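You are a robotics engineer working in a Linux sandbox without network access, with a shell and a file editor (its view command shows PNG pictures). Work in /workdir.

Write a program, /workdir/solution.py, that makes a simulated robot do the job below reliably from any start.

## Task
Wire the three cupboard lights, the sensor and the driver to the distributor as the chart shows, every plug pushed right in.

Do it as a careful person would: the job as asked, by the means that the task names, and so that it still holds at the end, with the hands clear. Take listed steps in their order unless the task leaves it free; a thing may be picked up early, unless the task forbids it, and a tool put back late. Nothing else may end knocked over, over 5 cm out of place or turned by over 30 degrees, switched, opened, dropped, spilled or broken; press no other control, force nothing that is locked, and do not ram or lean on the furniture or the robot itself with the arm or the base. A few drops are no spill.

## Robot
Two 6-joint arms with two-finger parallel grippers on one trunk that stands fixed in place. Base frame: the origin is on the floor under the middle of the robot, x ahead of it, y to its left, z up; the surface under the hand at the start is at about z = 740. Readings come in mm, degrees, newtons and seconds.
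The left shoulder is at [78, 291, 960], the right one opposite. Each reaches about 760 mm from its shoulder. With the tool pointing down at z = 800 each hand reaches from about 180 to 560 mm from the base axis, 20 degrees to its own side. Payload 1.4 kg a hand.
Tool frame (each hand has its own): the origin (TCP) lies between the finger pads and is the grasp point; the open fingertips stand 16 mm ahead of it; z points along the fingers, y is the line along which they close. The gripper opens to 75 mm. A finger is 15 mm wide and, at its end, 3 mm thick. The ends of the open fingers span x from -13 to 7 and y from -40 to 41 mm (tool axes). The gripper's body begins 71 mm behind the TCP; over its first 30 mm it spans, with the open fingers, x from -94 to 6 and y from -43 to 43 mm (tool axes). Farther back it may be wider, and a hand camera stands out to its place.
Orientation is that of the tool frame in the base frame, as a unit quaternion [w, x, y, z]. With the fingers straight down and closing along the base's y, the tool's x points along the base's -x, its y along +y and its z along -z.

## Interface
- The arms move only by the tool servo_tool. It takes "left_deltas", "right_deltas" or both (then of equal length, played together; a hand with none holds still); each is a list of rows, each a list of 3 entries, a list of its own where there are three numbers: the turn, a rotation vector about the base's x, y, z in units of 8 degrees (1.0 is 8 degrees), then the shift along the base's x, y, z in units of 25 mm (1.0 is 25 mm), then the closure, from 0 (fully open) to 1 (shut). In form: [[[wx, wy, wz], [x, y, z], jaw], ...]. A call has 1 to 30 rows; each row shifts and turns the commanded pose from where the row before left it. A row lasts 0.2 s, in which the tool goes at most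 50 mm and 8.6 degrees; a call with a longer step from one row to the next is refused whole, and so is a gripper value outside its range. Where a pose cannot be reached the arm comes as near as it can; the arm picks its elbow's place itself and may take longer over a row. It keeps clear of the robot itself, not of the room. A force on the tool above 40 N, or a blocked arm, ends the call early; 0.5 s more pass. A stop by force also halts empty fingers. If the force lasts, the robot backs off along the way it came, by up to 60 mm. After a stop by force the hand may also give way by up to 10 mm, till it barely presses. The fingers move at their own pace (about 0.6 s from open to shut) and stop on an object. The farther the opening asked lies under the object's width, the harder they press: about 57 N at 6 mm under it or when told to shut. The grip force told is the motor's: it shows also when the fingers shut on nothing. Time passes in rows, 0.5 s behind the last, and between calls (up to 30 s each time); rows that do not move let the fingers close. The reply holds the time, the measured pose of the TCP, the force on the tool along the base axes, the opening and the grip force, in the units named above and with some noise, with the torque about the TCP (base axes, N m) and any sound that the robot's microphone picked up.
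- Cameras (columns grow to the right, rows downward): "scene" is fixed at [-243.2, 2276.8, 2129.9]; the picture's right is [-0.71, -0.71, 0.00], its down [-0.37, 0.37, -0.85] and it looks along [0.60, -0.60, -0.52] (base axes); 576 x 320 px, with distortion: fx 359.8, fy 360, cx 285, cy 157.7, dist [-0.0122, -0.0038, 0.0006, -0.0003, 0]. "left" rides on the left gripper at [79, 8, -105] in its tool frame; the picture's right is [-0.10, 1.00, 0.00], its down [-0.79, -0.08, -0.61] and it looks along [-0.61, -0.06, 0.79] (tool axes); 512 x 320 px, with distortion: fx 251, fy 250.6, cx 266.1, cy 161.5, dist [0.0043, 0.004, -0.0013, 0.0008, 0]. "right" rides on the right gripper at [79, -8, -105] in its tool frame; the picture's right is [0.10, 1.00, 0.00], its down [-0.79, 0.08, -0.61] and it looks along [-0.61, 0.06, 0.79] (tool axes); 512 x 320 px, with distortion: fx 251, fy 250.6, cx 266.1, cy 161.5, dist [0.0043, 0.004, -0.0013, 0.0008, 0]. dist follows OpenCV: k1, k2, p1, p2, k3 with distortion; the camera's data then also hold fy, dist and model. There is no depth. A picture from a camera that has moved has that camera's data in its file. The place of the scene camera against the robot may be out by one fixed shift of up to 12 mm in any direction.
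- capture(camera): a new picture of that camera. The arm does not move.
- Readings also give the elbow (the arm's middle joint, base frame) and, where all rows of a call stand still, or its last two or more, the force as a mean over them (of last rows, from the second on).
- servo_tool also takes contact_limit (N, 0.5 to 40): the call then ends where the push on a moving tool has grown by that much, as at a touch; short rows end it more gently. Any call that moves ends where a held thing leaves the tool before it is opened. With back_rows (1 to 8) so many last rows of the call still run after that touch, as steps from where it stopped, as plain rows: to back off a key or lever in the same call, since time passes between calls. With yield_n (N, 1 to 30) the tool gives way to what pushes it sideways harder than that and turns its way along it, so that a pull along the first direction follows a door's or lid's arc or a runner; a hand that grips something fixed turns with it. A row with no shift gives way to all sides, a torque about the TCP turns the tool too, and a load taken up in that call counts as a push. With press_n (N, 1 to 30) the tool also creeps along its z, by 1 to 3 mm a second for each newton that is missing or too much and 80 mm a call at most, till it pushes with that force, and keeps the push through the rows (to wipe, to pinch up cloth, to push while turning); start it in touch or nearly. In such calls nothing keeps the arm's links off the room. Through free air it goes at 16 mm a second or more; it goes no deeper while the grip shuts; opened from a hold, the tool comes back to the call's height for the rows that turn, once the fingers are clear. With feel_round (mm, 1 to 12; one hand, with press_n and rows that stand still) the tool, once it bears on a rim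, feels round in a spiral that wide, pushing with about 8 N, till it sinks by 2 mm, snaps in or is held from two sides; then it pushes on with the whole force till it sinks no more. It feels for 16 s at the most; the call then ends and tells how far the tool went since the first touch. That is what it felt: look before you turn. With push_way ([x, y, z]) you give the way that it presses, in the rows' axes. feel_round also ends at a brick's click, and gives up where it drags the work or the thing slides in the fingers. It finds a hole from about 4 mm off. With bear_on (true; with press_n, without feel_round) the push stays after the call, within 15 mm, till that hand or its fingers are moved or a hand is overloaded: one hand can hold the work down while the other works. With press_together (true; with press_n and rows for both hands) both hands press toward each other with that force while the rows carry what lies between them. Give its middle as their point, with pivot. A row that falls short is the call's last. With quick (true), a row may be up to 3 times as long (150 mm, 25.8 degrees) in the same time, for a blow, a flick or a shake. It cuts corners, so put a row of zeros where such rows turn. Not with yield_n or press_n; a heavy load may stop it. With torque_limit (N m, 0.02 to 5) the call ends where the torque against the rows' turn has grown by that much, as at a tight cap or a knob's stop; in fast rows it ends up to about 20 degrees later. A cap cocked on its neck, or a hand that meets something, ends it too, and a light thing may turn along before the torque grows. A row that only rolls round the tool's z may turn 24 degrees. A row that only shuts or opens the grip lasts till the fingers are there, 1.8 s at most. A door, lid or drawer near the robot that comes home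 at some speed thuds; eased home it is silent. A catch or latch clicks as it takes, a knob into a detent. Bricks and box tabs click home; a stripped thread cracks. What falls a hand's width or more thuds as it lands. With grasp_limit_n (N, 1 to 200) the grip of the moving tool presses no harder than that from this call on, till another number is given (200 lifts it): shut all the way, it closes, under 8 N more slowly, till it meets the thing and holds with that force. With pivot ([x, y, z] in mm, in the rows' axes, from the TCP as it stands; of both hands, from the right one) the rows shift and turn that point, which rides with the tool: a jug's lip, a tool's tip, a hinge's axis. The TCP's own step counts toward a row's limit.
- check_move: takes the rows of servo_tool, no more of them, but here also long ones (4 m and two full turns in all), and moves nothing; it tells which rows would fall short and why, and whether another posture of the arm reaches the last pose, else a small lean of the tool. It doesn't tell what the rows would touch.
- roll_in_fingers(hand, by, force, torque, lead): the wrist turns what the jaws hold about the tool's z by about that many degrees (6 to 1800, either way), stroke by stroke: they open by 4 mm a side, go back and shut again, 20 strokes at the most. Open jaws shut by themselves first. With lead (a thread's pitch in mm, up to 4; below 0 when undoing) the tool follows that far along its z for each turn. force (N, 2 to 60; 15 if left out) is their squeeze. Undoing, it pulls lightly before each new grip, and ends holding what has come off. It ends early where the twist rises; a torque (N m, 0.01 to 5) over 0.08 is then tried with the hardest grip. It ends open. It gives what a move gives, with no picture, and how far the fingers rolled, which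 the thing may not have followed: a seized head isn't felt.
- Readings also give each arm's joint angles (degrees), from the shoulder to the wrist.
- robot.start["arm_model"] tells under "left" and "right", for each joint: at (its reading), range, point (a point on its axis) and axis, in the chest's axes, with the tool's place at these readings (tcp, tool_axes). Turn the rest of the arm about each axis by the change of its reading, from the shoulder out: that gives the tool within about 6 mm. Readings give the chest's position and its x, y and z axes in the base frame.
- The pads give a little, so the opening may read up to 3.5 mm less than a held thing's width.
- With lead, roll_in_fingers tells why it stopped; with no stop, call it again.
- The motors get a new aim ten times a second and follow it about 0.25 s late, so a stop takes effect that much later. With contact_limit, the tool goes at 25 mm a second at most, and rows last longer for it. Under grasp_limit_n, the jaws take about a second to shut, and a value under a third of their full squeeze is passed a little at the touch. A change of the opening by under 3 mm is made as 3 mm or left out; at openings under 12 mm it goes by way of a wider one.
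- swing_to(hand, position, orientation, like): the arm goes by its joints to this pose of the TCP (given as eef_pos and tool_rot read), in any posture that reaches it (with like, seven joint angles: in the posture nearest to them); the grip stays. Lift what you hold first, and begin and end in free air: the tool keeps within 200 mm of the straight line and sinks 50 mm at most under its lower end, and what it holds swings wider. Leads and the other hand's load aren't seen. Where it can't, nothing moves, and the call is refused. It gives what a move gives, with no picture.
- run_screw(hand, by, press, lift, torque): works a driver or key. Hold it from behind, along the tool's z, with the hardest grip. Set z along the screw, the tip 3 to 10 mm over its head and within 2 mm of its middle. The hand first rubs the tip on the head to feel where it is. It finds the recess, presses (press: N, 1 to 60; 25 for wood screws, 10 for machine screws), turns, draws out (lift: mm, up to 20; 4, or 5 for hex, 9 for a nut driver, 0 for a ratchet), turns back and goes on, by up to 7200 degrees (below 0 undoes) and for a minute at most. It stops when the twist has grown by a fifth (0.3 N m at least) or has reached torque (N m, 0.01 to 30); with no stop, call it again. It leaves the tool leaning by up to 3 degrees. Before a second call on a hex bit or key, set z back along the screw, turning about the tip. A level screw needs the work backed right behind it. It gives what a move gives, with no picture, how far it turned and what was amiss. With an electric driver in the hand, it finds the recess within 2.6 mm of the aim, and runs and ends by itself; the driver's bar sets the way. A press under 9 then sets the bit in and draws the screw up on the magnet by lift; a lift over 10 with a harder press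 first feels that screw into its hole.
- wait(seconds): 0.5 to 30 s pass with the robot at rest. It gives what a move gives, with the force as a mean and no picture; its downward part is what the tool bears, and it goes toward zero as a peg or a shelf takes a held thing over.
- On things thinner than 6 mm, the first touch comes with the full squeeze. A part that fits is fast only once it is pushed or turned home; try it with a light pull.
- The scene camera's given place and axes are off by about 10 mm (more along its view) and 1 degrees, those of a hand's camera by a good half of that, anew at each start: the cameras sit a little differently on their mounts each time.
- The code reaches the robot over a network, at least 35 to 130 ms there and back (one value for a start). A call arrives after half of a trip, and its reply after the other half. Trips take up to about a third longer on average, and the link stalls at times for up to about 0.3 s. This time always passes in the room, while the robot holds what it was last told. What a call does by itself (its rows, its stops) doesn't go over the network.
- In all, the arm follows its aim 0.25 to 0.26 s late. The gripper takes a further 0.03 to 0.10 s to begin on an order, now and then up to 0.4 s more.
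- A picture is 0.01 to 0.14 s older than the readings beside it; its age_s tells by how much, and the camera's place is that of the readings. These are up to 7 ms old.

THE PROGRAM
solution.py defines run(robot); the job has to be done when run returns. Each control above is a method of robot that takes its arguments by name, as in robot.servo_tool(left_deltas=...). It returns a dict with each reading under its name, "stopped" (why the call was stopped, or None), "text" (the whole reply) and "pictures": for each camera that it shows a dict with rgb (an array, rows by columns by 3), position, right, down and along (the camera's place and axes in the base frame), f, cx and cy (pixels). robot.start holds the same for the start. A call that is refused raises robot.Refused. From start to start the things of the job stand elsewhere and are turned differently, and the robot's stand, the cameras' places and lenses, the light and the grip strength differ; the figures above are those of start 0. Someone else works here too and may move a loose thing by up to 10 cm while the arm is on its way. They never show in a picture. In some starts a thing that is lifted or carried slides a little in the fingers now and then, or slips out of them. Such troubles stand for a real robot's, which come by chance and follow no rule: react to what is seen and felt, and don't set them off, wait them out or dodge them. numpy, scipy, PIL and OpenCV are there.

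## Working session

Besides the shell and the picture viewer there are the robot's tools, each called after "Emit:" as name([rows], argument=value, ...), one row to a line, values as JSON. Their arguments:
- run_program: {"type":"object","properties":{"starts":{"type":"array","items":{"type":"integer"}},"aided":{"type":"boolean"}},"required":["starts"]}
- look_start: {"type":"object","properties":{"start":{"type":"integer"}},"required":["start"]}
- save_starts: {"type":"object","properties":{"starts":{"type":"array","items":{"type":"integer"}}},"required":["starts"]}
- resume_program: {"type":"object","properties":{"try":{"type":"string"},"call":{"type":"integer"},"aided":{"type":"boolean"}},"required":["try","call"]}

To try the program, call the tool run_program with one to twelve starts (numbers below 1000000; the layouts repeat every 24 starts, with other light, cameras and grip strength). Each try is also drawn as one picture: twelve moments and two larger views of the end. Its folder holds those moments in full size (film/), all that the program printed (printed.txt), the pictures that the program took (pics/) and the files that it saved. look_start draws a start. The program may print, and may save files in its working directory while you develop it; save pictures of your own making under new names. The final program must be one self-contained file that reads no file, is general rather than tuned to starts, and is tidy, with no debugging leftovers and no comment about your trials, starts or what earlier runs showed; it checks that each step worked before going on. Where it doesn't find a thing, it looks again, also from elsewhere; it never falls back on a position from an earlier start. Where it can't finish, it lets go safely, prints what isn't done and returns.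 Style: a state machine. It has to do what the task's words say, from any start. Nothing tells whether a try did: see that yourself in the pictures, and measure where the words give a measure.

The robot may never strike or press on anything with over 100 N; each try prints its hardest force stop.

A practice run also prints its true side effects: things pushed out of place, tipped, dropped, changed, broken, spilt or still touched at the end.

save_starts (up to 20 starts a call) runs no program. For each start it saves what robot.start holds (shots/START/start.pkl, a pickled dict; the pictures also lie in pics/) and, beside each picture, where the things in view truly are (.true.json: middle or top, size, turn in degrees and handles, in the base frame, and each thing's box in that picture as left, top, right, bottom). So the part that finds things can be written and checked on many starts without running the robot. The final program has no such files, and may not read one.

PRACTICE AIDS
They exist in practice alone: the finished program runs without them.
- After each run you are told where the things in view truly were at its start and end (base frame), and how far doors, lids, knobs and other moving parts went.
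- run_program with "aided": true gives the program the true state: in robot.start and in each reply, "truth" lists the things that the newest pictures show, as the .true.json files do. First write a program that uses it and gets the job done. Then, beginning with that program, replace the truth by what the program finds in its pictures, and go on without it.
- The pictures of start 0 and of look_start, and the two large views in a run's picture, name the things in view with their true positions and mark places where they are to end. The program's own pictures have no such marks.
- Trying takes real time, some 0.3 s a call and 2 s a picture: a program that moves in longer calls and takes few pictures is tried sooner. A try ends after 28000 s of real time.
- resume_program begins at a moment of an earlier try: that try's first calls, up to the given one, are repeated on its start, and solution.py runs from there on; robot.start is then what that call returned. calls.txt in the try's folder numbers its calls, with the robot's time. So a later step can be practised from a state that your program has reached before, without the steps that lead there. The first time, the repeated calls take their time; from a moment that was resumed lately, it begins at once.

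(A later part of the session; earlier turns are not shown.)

Emit:
run_program(starts=[98,99,100,101,103,105,107,109,110,111,112,113])

```text
start 98: the program ran to its end; ended at 677 s after 408 calls; force stops 0; side effects: none; picture: runs/025_start98/film.png
truly, at the start (base frame, mm): white lead middle [349.0, 94.0, 742.0]; white plug middle [393.0, 324.0, 746.0], turned -95.0 degrees; white plug middle [307.0, -138.0, 746.0], turned 74.0 degrees; white lead middle [364.0, 30.0, 743.0]; white plug middle [342.0, 264.0, 746.0], turned -79.0 degrees; white plug middle [360.0, -204.0, 746.0], turned 56.0 degrees; white lead middle [416.0, 101.0, 742.0]; white plug middle [458.0, 333.0, 746.0], turned -138.0 degrees; white plug middle [373.0, -132.0, 746.0], turned 86.0 degrees; black lead middle [441.0, 27.0, 744.0]; black plug middle [390.0, 170.0, 747.0], turned -65.0 degrees; black plug middle [471.0, -124.0, 746.0], turned -180.0 degrees; red lead middle [434.0, -286.0, 747.0]; red plug middle [350.0, -299.0, 746.0], turned 65.0 degrees; manifold leaflet middle [709.0, -260.0, 873.0], turned 90.0 degrees
truly, at the end (base frame, mm): white lead middle [349.0, 94.0, 742.0]; white plug middle [307.0, -138.0, 746.0], turned 75.0 degrees; white lead middle [363.0, 29.0, 743.0]; white plug middle [361.0, -206.0, 747.0], turned 85.0 degrees; white lead middle [417.0, 100.0, 742.0]; white plug middle [380.0, -133.0, 746.0], turned 94.0 degrees; red lead middle [434.0, -286.0, 747.0]; red plug middle [350.0, -299.0, 746.0], turned 65.0 degrees; blue rag middle [38.0, -729.0, 843.0], its own corners [[142.0, -609.0, 843.0], [-75.0, -623.0, 844.0], [-63.0, -842.0, 843.0], [155.0, -829.0, 844.0]], 100% lying open
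Could not pick up the plug: something lies under the fingers.
Could not pick up the plug: something lies under the fingers.
Could not pick up the plug: something lies under the fingers.
Could not pick up the plug: something lies under the fingers.
Could not pick up the plug: something lies under the fingers.
Could not pick up the plug: something lies under the fingers.
Could not pick up the plug: something lies under the fingers.
Could not pick up the plug: something lies under the fingers.
Could not pick up the plug: something lies under the fingers.
Not done: these plugs are not right in: white, white, white, white, white, white, black, black, red.

start 99: the program ran to its end; ended at 1097 s after 671 calls; force stops 0; side effects: none; picture: runs/025_start99/film.png
truly, at the start (base frame, mm): white lead middle [288.0, 134.0, 742.0]; white plug middle [303.0, 369.0, 746.0], turned -87.0 degrees; white plug middle [275.0, -102.0, 746.0], turned 76.0 degrees; white lead middle [331.0, 143.0, 742.0]; white plug middle [340.0, 379.0, 746.0], turned -101.0 degrees; white plug middle [323.0, -93.0, 746.0], turned 68.0 degrees; white lead middle [372.0, 145.0, 742.0]; white plug middle [371.0, 381.0, 746.0], turned -111.0 degrees; white plug middle [373.0, -92.0, 746.0], turned 73.0 degrees; black lead middle [466.0, 146.0, 743.0]; black plug middle [457.0, 299.0, 746.0], turned -109.0 degrees; black plug middle [472.0, -8.0, 746.0], turned 104.0 degrees; red lead middle [413.0, -193.0, 747.0]; red plug middle [312.0, -223.0, 746.0], turned 51.0 degrees
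truly, at the end (base frame, mm): white lead middle [348.0, -105.0, 753.0]; white plug middle [468.0, -20.0, 771.0], turned 36.0 degrees; white plug middle [468.0, -195.0, 771.0], turned -145.0 degrees; white lead middle [372.0, 170.0, 752.0]; white plug middle [468.0, 12.0, 771.0], turned 43.0 degrees; white lead middle [412.0, 183.0, 753.0]; white plug middle [468.0, 76.0, 771.0], turned 68.0 degrees; black lead middle [394.0, 154.0, 755.0]; black plug middle [470.0, 167.0, 771.0], turned 152.0 degrees; black plug middle [471.0, 108.0, 771.0], turned 90.0 degrees; red lead middle [405.0, -90.0, 755.0]; red plug middle [468.0, -52.0, 770.0], turned -15.0 degrees; blue rag middle [38.0, -629.0, 843.0], its own corners [[142.0, -509.0, 843.0], [-75.0, -523.0, 844.0], [-63.0, -742.0, 843.0], [155.0, -729.0, 844.0]], 100% lying open
Could not pick up the plug: something lies under the fingers.
Done: all nine plugs are in.

start 100: the program ran to its end; ended at 1728 s after 936 calls; force stops 0; side effects: none; picture: runs/025_start100/film.png
truly, at the start (base frame, mm): white lead middle [325.0, 50.0, 742.0]; white plug middle [318.0, 287.0, 746.0], turned -82.0 degrees; white plug middle [333.0, -186.0, 746.0], turned 81.0 degrees; white lead middle [455.0, 22.0, 742.0]; white plug middle [399.0, 251.0, 746.0], turned -91.0 degrees; white plug middle [507.0, -207.0, 746.0], turned 92.0 degrees; white lead middle [488.0, -18.0, 743.0]; white plug middle [511.0, 217.0, 746.0], turned -141.0 degrees; white plug middle [446.0, -249.0, 746.0], turned 157.0 degrees; black lead middle [484.0, -7.0, 744.0]; black plug middle [460.0, 141.0, 746.0], turned 20.0 degrees; black plug middle [453.0, -154.0, 746.0], turned 56.0 degrees; red lead middle [465.0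, -236.0, 747.0]; red plug middle [367.0, -247.0, 746.0], turned 75.0 degrees
truly, at the end (base frame, mm): white lead middle [398.0, -153.0, 753.0]; white plug middle [518.0, -70.0, 771.0], turned -145.0 degrees; white plug middle [518.0, -245.0, 771.0], turned 143.0 degrees; white lead middle [429.0, 111.0, 750.0]; white plug middle [518.0, 275.0, 771.0], turned -50.0 degrees; white plug middle [518.0, -39.0, 771.0], turned 137.0 degrees; white lead middle [465.0, 102.0, 760.0]; white plug middle [518.0, 190.0, 771.0], turned 44.0 degrees; white plug middle [518.0, 26.0, 771.0], turned -83.0 degrees; black lead middle [454.0, 118.0, 756.0]; black plug middle [520.0, 117.0, 771.0], turned 124.0 degrees; black plug middle [520.0, 58.0, 771.0], turned 14.0 degrees; red lead middle [495.0, -87.0, 764.0]; red plug middle [517.0, -102.0, 770.0], turned -178.0 degrees; blue rag middle [88.0, -679.0, 843.0], its own corners [[192.0, -559.0, 843.0], [-25.0, -573.0, 844.0], [-13.0, -792.0, 843.0], [205.0, -779.0, 844.0]], 100% lying open
Could not plug it in: the plug does not go home.
Done: all nine plugs are in.

start 101: the program ran to its end; ended at 1044 s after 655 calls; force stops 0; side effects: none; picture: runs/025_start101/film.png
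truly, at the start (base frame, mm): white lead middle [291.0, 101.0, 742.0]; white plug middle [311.0, 336.0, 746.0], turned -89.0 degrees; white plug middle [273.0, -135.0, 746.0], turned 75.0 degrees; white lead middle [394.0, 172.0, 742.0]; white plug middle [449.0, 402.0, 746.0], turned -106.0 degrees; white plug middle [338.0, -58.0, 746.0], turned 60.0 degrees; white lead middle [401.0, 44.0, 743.0]; white plug middle [391.0, 279.0, 746.0], turned -111.0 degrees; white plug middle [398.0, -192.0, 746.0], turned 66.0 degrees; black lead middle [445.0, 134.0, 743.0]; black plug middle [442.0, 288.0, 746.0], turned -112.0 degrees; black plug middle [446.0, -19.0, 746.0], turned 100.0 degrees; red lead middle [422.0, -201.0, 747.0]; red plug middle [330.0, -245.0, 746.0], turned 33.0 degrees; manifold leaflet middle [709.0, -160.0, 873.0], turned 90.0 degrees
truly, at the end (base frame, mm): white lead middle [349.0, -110.0, 752.0]; white plug middle [468.0, -20.0, 771.0], turned 52.0 degrees; white plug middle [468.0, -195.0, 771.0], turned 43.0 degrees; white lead middle [412.0, 171.0, 749.0]; white plug middle [468.0, 325.0, 770.0], turned -8.0 degrees; white plug middle [468.0, 12.0, 771.0], turned -5.0 degrees; white lead middle [428.0, 123.0, 750.0]; white plug middle [468.0, 241.0, 771.0], turned 4.0 degrees; white plug middle [468.0, 76.0, 770.0], turned 21.0 degrees; black lead middle [389.0, 143.0, 757.0]; black plug middle [471.0, 167.0, 771.0], turned 116.0 degrees; black plug middle [470.0, 108.0, 771.0], turned 38.0 degrees; red lead middle [405.0, -94.0, 755.0]; red plug middle [468.0, -52.0, 770.0], turned 6.0 degrees; blue rag middle [38.0, -629.0, 843.0], its own corners [[142.0, -509.0, 843.0], [-75.0, -523.0, 844.0], [-63.0, -742.0, 843.0], [155.0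, -729.0, 844.0]], 100% lying open
Done: all nine plugs are in.

start 103: the program ran to its end; ended at 1344 s after 805 calls; force stops 0; side effects: none; picture: runs/025_start103/film.png
truly, at the start (base frame, mm): white lead middle [261.0, 41.0, 742.0]; white plug middle [261.0, 277.0, 746.0], turned -84.0 degrees; white plug middle [263.0, -195.0, 746.0], turned 80.0 degrees; white lead middle [302.0, 104.0, 742.0]; white plug middle [322.0, 340.0, 746.0], turned -104.0 degrees; white plug middle [283.0, -131.0, 746.0], turned 66.0 degrees; white lead middle [431.0, 89.0, 742.0]; white plug middle [468.0, 322.0, 746.0], turned -138.0 degrees; white plug middle [393.0, -144.0, 746.0], turned 53.0 degrees; black lead middle [470.0, 94.0, 743.0]; black plug middle [469.0, 248.0, 746.0], turned -179.0 degrees; black plug middle [473.0, -60.0, 746.0], turned 159.0 degrees; red lead middle [420.0, -190.0, 747.0]; red plug middle [330.0, -206.0, 746.0], turned 47.0 degrees; blue rag middle [38.0, -629.0, 843.0], its own corners [[143.0, -509.0, 843.0], [-75.0, -523.0, 844.0], [-62.0, -742.0, 843.0], [155.0, -729.0, 844.0]], 100% lying open; wiring chart middle [713.0, 293.0, 872.0], turned -88.0 degrees
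truly, at the end (base frame, mm): white lead middle [348.0, -105.0, 752.0]; white plug middle [468.0, -20.0, 770.0], turned 4.0 degrees; white plug middle [468.0, -195.0, 771.0], turned 6.0 degrees; white lead middle [371.0, 168.0, 751.0]; white plug middle [467.0, 325.0, 771.0], turned -14.0 degrees; white plug middle [468.0, 12.0, 770.0], turned 16.0 degrees; white lead middle [421.0, 147.0, 752.0]; white plug middle [468.0, 241.0, 771.0], turned -14.0 degrees; white plug middle [468.0, 76.0, 771.0], turned 6.0 degrees; black lead middle [390.0, 147.0, 757.0]; black plug middle [470.0, 167.0, 771.0], turned -106.0 degrees; black plug middle [470.0, 108.0, 771.0], turned 46.0 degrees; red lead middle [404.0, -86.0, 756.0]; red plug middle [468.0, -52.0, 771.0], turned 2.0 degrees; blue rag middle [38.0, -629.0, 843.0], its own corners [[143.0, -509.0, 843.0], [-75.0, -523.0, 844.0], [-62.0, -742.0, 843.0], [155.0, -729.0, 844.0]], 100% lying open
Could not pick up the plug: something lies under the fingers.
Could not look closely at the plug: the black plug is not where it was.
Could not let go and get clear: the left arm was stopped: out of reach.
Could not pick up the plug: the fingers did not close on the plug alone.
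Done: all nine plugs are in.

start 105: the program ran to its end; ended at 1012 s after 635 calls; force stops 0; side effects: none; picture: runs/025_start105/film.png
truly, at the start (base frame, mm): white lead middle [303.0, 129.0, 743.0]; white plug middle [294.0, 365.0, 746.0], turned -39.0 degrees; white plug middle [335.0, -104.0, 747.0], turned 103.0 degrees; white lead middle [413.0, 152.0, 742.0]; white plug middle [470.0, 381.0, 746.0], turned -117.0 degrees; white plug middle [358.0, -77.0, 746.0], turned 53.0 degrees; white lead middle [322.0, -29.0, 742.0]; white plug middle [372.0, 202.0, 746.0], turned 166.0 degrees; white plug middle [272.0, -260.0, 746.0], turned -126.0 degrees; black lead middle [451.0, 92.0, 743.0]; black plug middle [448.0, 246.0, 746.0], turned -126.0 degrees; black plug middle [454.0, -62.0, 746.0], turned 104.0 degrees; red lead middle [421.0, -237.0, 747.0]; red plug middle [333.0, -242.0, 746.0], turned 52.0 degrees; wiring chart middle [711.0, 233.0, 872.0], turned -89.0 degrees
truly, at the end (base frame, mm): white lead middle [373.0, 112.0, 754.0]; white plug middle [468.0, -38.0, 771.0], turned -21.0 degrees; white lead middle [403.0, 137.0, 751.0]; white plug middle [468.0, 191.0, 771.0], turned -77.0 degrees; white plug middle [468.0, 26.0, 771.0], turned -8.0 degrees; white lead middle [370.0, -121.0, 752.0]; white plug middle [468.0, -70.0, 771.0], turned 167.0 degrees; white plug middle [468.0, -245.0, 771.0], turned 147.0 degrees; black lead middle [394.0, 92.0, 754.0]; black plug middle [470.0, 117.0, 771.0], turned -179.0 degrees; black plug middle [470.0, 58.0, 771.0], turned 133.0 degrees; red lead middle [405.0, -138.0, 752.0]; red plug middle [468.0, -102.0, 770.0], turned 2.0 degrees; blue rag middle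 [38.0, -679.0, 843.0], its own corners [[142.0, -559.0, 843.0], [-75.0, -573.0, 844.0], [-63.0, -792.0, 843.0], [155.0, -779.0, 844.0]], 100% lying open
Done: all nine plugs are in.

start 107: the program ran to its end; ended at 1108 s after 624 calls; force stops 0; side effects: none; picture: runs/025_start107/film.png
truly, at the start (base frame, mm): white lead middle [486.0, -97.0, 742.0]; white plug middle [671.0, 49.0, 746.0], turned -135.0 degrees; white plug middle [302.0, -246.0, 746.0], turned 28.0 degrees; white lead middle [571.0, -217.0, 742.0]; white plug middle [736.0, -48.0, 746.0], turned -143.0 degrees; white plug middle [407.0, -388.0, 746.0], turned 26.0 degrees; white lead middle [495.0, -194.0, 742.0]; white plug middle [658.0, -23.0, 746.0], turned -153.0 degrees; white plug middle [332.0, -365.0, 746.0], turned 31.0 degrees; black lead middle [559.0, -173.0, 743.0]; black plug middle [668.0, -66.0, 746.0], turned -158.0 degrees; black plug middle [447.0, -278.0, 746.0], turned 55.0 degrees; red lead middle [310.0, -446.0, 747.0]; red plug middle [226.0, -413.0, 746.0], turned 6.0 degrees; manifold leaflet middle [530.0, -615.0, 873.0], turned 45.0 degrees
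truly, at the end (base frame, mm): white lead middle [314.0, -321.0, 752.0]; white plug middle [458.0, -345.0, 771.0], turned -10.0 degrees; white plug middle [335.0, -469.0, 772.0], turned 141.0 degrees; white lead middle [550.0, -201.0, 751.0]; white plug middle [697.0, -80.0, 746.0], turned -31.0 degrees; white plug middle [526.0, -277.0, 771.0], turned -41.0 degrees; white lead middle [488.0, -173.0, 747.0]; white plug middle [644.0, -25.0, 746.0], turned -56.0 degrees; white plug middle [480.0, -322.0, 770.0], turned -52.0 degrees; black lead middle [498.0, -134.0, 745.0]; black plug middle [572.0, -196.0, 747.0], turned 120.0 degrees; black plug middle [519.0, -211.0, 747.0], turned 141.0 degrees; red lead middle [325.0, -415.0, 746.0]; red plug middle [357.0, -380.0, 746.0], turned -97.0 degrees; manifold leaflet middle [530.0, -615.0, 873.0], turned 45.0 degrees
Could not choose the next plug: no hand can take the black plug.
Could not pick up the plug: the left arm was stopped: out of reach.
Could not find the loose plugs: the left arm was stopped: out of reach.
Could not look closely at the plug: no hand can take the white plug.
Could not look closely at the plug: no hand can take the white plug.
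Could not look closely at the plug: no hand can take the white plug.
Could not look closely at the plug: no hand can take the white plug.
Could not choose the next plug: no hand can take the white plug.
Could not choose the next plug: no hand can take the white plug.
Not done: these plugs are not right in: white, white, black, black, red.

start 109: the program ran to its end; ended at 1220 s after 732 calls; force stops 0; side effects: none; picture: runs/025_start109/film.png
truly, at the start (base frame, mm): white lead middle [280.0, 129.0, 742.0]; white plug middle [286.0, 365.0, 746.0], turned -85.0 degrees; white plug middle [276.0, -107.0, 746.0], turned 78.0 degrees; white lead middle [396.0, 188.0, 742.0]; white plug middle [455.0, 417.0, 746.0], turned -125.0 degrees; white plug middle [339.0, -41.0, 746.0], turned 48.0 degrees; white lead middle [464.0, 39.0, 742.0]; white plug middle [467.0, 275.0, 746.0], turned -109.0 degrees; white plug middle [457.0, -197.0, 746.0], turned 70.0 degrees; black lead middle [448.0, 130.0, 743.0]; black plug middle [445.0, 283.0, 746.0], turned -114.0 degrees; black plug middle [454.0, -24.0, 746.0], turned 108.0 degrees; red lead middle [417.0, -201.0, 747.0]; red plug middle [324.0, -241.0, 746.0], turned 15.0 degrees; wiring chart middle [708.0, 300.0, 872.0], turned -92.0 degrees
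truly, at the end (base frame, mm): white lead middle [348.0, -106.0, 752.0]; white plug middle [468.0, -20.0, 771.0], turned 70.0 degrees; white plug middle [468.0, -195.0, 770.0], turned -17.0 degrees; white lead middle [378.0, 181.0, 752.0]; white plug middle [468.0, 325.0, 771.0], turned -39.0 degrees; white plug middle [468.0, 12.0, 771.0], turned 96.0 degrees; white lead middle [450.0, 84.0, 754.0]; white plug middle [468.0, 241.0, 771.0], turned 83.0 degrees; white plug middle [468.0, 76.0, 771.0], turned -63.0 degrees; black lead middle [387.0, 142.0, 757.0]; black plug middle [470.0, 167.0, 771.0], turned -179.0 degrees; black plug middle [470.0, 108.0, 771.0], turned 62.0 degrees; red lead middle [464.0, -67.0, 759.0]; red plug middle [467.0, -53.0, 772.0], turned -165.0 degrees; blue rag middle [38.0, -629.0, 843.0], its own corners [[142.0, -509.0, 843.0], [-75.0, -523.0, 844.0], [-63.0, -742.0, 843.0], [155.0, -729.0, 844.0]], 100% lying open
Not done: these plugs are not right in: white.

start 110: the program ran to its end; ended at 1472 s after 877 calls; force stops 1, the hardest at 40 N; side effects: none; picture: runs/025_start110/film.png
truly, at the start (base frame, mm): white lead middle [353.0, 39.0, 742.0]; white plug middle [306.0, 270.0, 746.0], turned -69.0 degrees; white plug middle [401.0, -193.0, 746.0], turned 89.0 degrees; white lead middle [417.0, 160.0, 743.0]; white plug middle [469.0, 390.0, 746.0], turned -93.0 degrees; white plug middle [350.0, -65.0, 747.0], turned 69.0 degrees; white lead middle [371.0, 128.0, 742.0]; white plug middle [339.0, 361.0, 746.0], turned -107.0 degrees; white plug middle [406.0, -105.0, 746.0], turned 88.0 degrees; black lead middle [440.0, 82.0, 744.0]; black plug middle [391.0, 227.0, 747.0],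 turned -69.0 degrees; black plug middle [470.0, -68.0, 746.0], turned -158.0 degrees; red lead middle [418.0, -189.0, 747.0]; red plug middle [321.0, -207.0, 746.0], turned 75.0 degrees
truly, at the end (base frame, mm): white lead middle [349.0, -107.0, 753.0]; white plug middle [468.0, -20.0, 771.0], turned 6.0 degrees; white plug middle [468.0, -195.0, 771.0], turned -149.0 degrees; white lead middle [411.0, 159.0, 753.0]; white plug middle [468.0, 241.0, 771.0], turned 146.0 degrees; white plug middle [468.0, 75.0, 771.0], turned -69.0 degrees; white lead middle [388.0, 174.0, 751.0]; white plug middle [468.0, 12.0, 771.0], turned 156.0 degrees; black lead middle [388.0, 145.0, 757.0]; black plug middle [470.0, 167.0, 771.0], turned 10.0 degrees; black plug middle [470.0, 108.0, 771.0], turned 78.0 degrees; red lead middle [405.0, -87.0, 755.0]; red plug middle [468.0, -52.0, 770.0], turned -43.0 degrees; blue rag middle [38.0, -629.0, 843.0], its own corners [[142.0, -509.0, 843.0], [-75.0, -523.0, 844.0], [-63.0, -742.0, 843.0], [155.0, -729.0, 844.0]], 100% lying open
Could not see how the plug sits in the fingers: a lead holds the left hand back.
Done: all nine plugs are in.

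start 111: the program ran to its end; ended at 1344 s after 781 calls; force stops 0; side effects: none; picture: runs/025_start111/film.png
truly, at the start (base frame, mm): white lead middle [321.0, 155.0, 742.0]; white plug middle [328.0, 391.0, 746.0], turned -78.0 degrees; white plug middle [310.0, -81.0, 746.0], turned 75.0 degrees; white lead middle [303.0, 65.0, 743.0]; white plug middle [326.0, 299.0, 750.0], turned 4.0 degrees; white plug middle [281.0, -171.0, 746.0], turned 20.0 degrees; white lead middle [376.0, 69.0, 742.0]; white plug middle [366.0, 305.0, 746.0], turned -109.0 degrees; white plug middle [385.0, -168.0, 746.0], turned 75.0 degrees; black lead middle [437.0, 57.0, 743.0]; black plug middle [446.0, 210.0, 746.0], turned -115.0 degrees; black plug middle [426.0, -96.0, 746.0], turned 97.0 degrees; red lead middle [426.0, -235.0, 747.0]; red plug middle [341.0, -237.0, 746.0], turned 55.0 degrees
truly, at the end (base frame, mm): white lead middle [372.0, 119.0, 751.0]; white plug middle [468.0, -38.0, 771.0], turned 19.0 degrees; white lead middle [349.0, -156.0, 753.0]; white plug middle [468.0, -70.0, 771.0], turned 35.0 degrees; white plug middle [468.0, -245.0, 771.0], turned 155.0 degrees; white lead middle [412.0, 92.0, 753.0]; white plug middle [468.0, 191.0, 771.0], turned -42.0 degrees; white plug middle [468.0, 26.0, 771.0], turned -100.0 degrees; black lead middle [387.0, 95.0, 758.0]; black plug middle [470.0, 117.0, 771.0], turned -168.0 degrees; black plug middle [470.0, 58.0, 771.0], turned -41.0 degrees; red lead middle [405.0, -132.0, 753.0]; red plug middle [468.0, -102.0, 770.0], turned 6.0 degrees; blue rag middle [38.0, -679.0, 843.0], its own corners [[142.0, -559.0, 843.0], [-75.0, -573.0, 844.0], [-63.0, -792.0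, 843.0], [155.0, -779.0, 844.0]], 100% lying open
Done: all nine plugs are in.

start 112: the program ran to its end; ended at 1560 s after 975 calls; force stops 0; side effects: none; picture: runs/025_start112/film.png
truly, at the start (base frame, mm): white lead middle [282.0, 125.0, 742.0]; white plug middle [270.0, 360.0, 746.0], turned -81.0 degrees; white plug middle [296.0, -111.0, 746.0], turned 83.0 degrees; white lead middle [472.0, 194.0, 742.0]; white plug middle [476.0, 431.0, 746.0], turned -100.0 degrees; white plug middle [468.0, -42.0, 746.0], turned 65.0 degrees; white lead middle [419.0, 74.0, 742.0]; white plug middle [373.0, 303.0, 746.0], turned -84.0 degrees; white plug middle [466.0, -156.0, 746.0], turned 79.0 degrees; black lead middle [395.0, 162.0, 744.0]; black plug middle [412.0, 314.0, 746.0], turned -48.0 degrees; black plug middle [376.0, 10.0, 746.0], turned 45.0 degrees; red lead middle [431.0, -188.0, 747.0]; red plug middle [348.0, -200.0, 746.0], turned 67.0 degrees; blue rag middle [38.0, -629.0, 843.0], its own corners [[142.0, -509.0, 843.0], [-75.0, -523.0, 844.0], [-63.0, -742.0, 843.0], [155.0, -729.0, 844.0]], 100% lying open
truly, at the end (base frame, mm): white lead middle [348.0, -105.0, 754.0]; white plug middle [468.0, -20.0, 771.0], turned 108.0 degrees; white plug middle [468.0, -195.0, 771.0], turned -112.0 degrees; white lead middle [383.0, 159.0, 759.0]; white plug middle [468.0, 75.0, 770.0], turned -16.0 degrees; white lead middle [393.0, 143.0, 749.0]; white plug middle [468.0, 12.0, 771.0], turned -124.0 degrees; black lead middle [387.0, 140.0, 763.0]; black plug middle [469.0, 167.0, 771.0], turned 60.0 degrees; black plug middle [470.0, 108.0, 771.0], turned 53.0 degrees; red lead middle [440.0, -40.0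, 763.0]; red plug middle [468.0, -52.0, 771.0], turned -127.0 degrees; blue rag middle [38.0, -629.0, 843.0], its own corners [[142.0, -509.0, 843.0], [-75.0, -523.0, 844.0], [-63.0, -742.0, 843.0], [155.0, -729.0, 844.0]], 100% lying open
Could not plug it in: the plug does not go home.
Could not pick up the plug: something lies under the fingers.
Could not pick up the plug: something lies under the fingers.
Could not look closely at the plug: the black plug is not where it was.
Done: all nine plugs are in.

start 113: the program ran to its end; ended at 1502 s after 940 calls; force stops 0; side effects: none; picture: runs/025_start113/film.png
truly, at the start (base frame, mm): white lead middle [371.0, 158.0, 743.0]; white plug middle [426.0, 388.0, 746.0], turned -68.0 degrees; white plug middle [304.0, -68.0, 746.0], turned 18.0 degrees; white lead middle [328.0, 100.0, 742.0]; white plug middle [325.0, 336.0, 746.0], turned -102.0 degrees; white plug middle [336.0, -135.0, 746.0], turned 66.0 degrees; white lead middle [312.0, 53.0, 744.0]; white plug middle [264.0, 283.0, 746.0], turned -101.0 degrees; white plug middle [379.0, -172.0, 746.0], turned -144.0 degrees; black lead middle [445.0, 73.0, 743.0]; black plug middle [420.0, 224.0, 746.0], turned -103.0 degrees; black plug middle [468.0, -79.0, 746.0], turned 110.0 degrees; red lead middle [415.0, -199.0, 747.0]; red plug middle [318.0, -240.0, 746.0], turned 24.0 degrees
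truly, at the end (base frame, mm): white lead middle [397.0, 151.0, 762.0]; white plug middle [468.0, 241.0, 771.0], turned -90.0 degrees; white plug middle [468.0, 76.0, 770.0], turned 9.0 degrees; white lead middle [372.0, 167.0, 751.0]; white plug middle [468.0, 325.0, 771.0], turned -48.0 degrees; white plug middle [468.0, 12.0, 771.0], turned 80.0 degrees; white lead middle [415.0, -41.0, 757.0]; white plug middle [468.0, -20.0, 771.0], turned 107.0 degrees; white plug middle [468.0, -195.0, 771.0], turned 90.0 degrees; black lead middle [371.0, 145.0, 754.0]; black plug middle [436.0, 168.0, 747.0], turned 156.0 degrees; black plug middle [470.0, 108.0, 771.0], turned 93.0 degrees; red lead middle [441.0, -164.0, 759.0]; red plug middle [405.0, -113.0, 752.0], turned -142.0 degrees; blue rag middle [38.0, -629.0, 843.0], its own corners [[143.0, -509.0, 843.0], [-75.0, -523.0, 844.0], [-62.0, -742.0, 843.0], [155.0, -729.0, 844.0]], 100% lying open
Could not plug it in: the plug does not go home.
Could not look closely at the plug: the black plug is not where it was.
Could not choose the next plug: a black plug is not in sight.
Could not look closely at the plug: the black plug is not where it was.
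Could not choose the next plug: a black plug is not in sight.
Could not choose the next plug: a black plug is not in sight.
Could not choose the next plug: a black plug is not in sight.
Could not look closely at the plug: the black plug is not where it was.
Could not choose the next plug: a black plug is not in sight.
Not done: these plugs are not right in: black, red.
```

```bash
cd /workdir; ls; ls runs | tail -15; wc -l src/*.py; cat dev/lg.sh
```

```text
dev
old
pics
runs
shots
solution.py
src
start0
view
022_start81
023_start81
024_start81
025_start100
025_start101
025_start103
025_start105
025_start107
025_start109
025_start110
025_start111
025_start112
025_start113
025_start98
025_start99
   213 src/a_geometry.py
   156 src/b_arm.py
   194 src/c_calibration.py
   187 src/d_motion.py
   145 src/e_board.py
    73 src/f_chart.py
   232 src/g_leads.py
   218 src/h_plans.py
    53 src/i_outlines.py
   124 src/j_wiring.py
   473 src/z_job.py
  2068 total
#!/bin/bash
# lg.sh run from_call [width]
awk -F'[][ ]' -v n=$2 '!/^\[/ || $2>=n' /workdir/runs/$1/log.txt | grep -v '   settle' | cut -c1-${3:-260}
```

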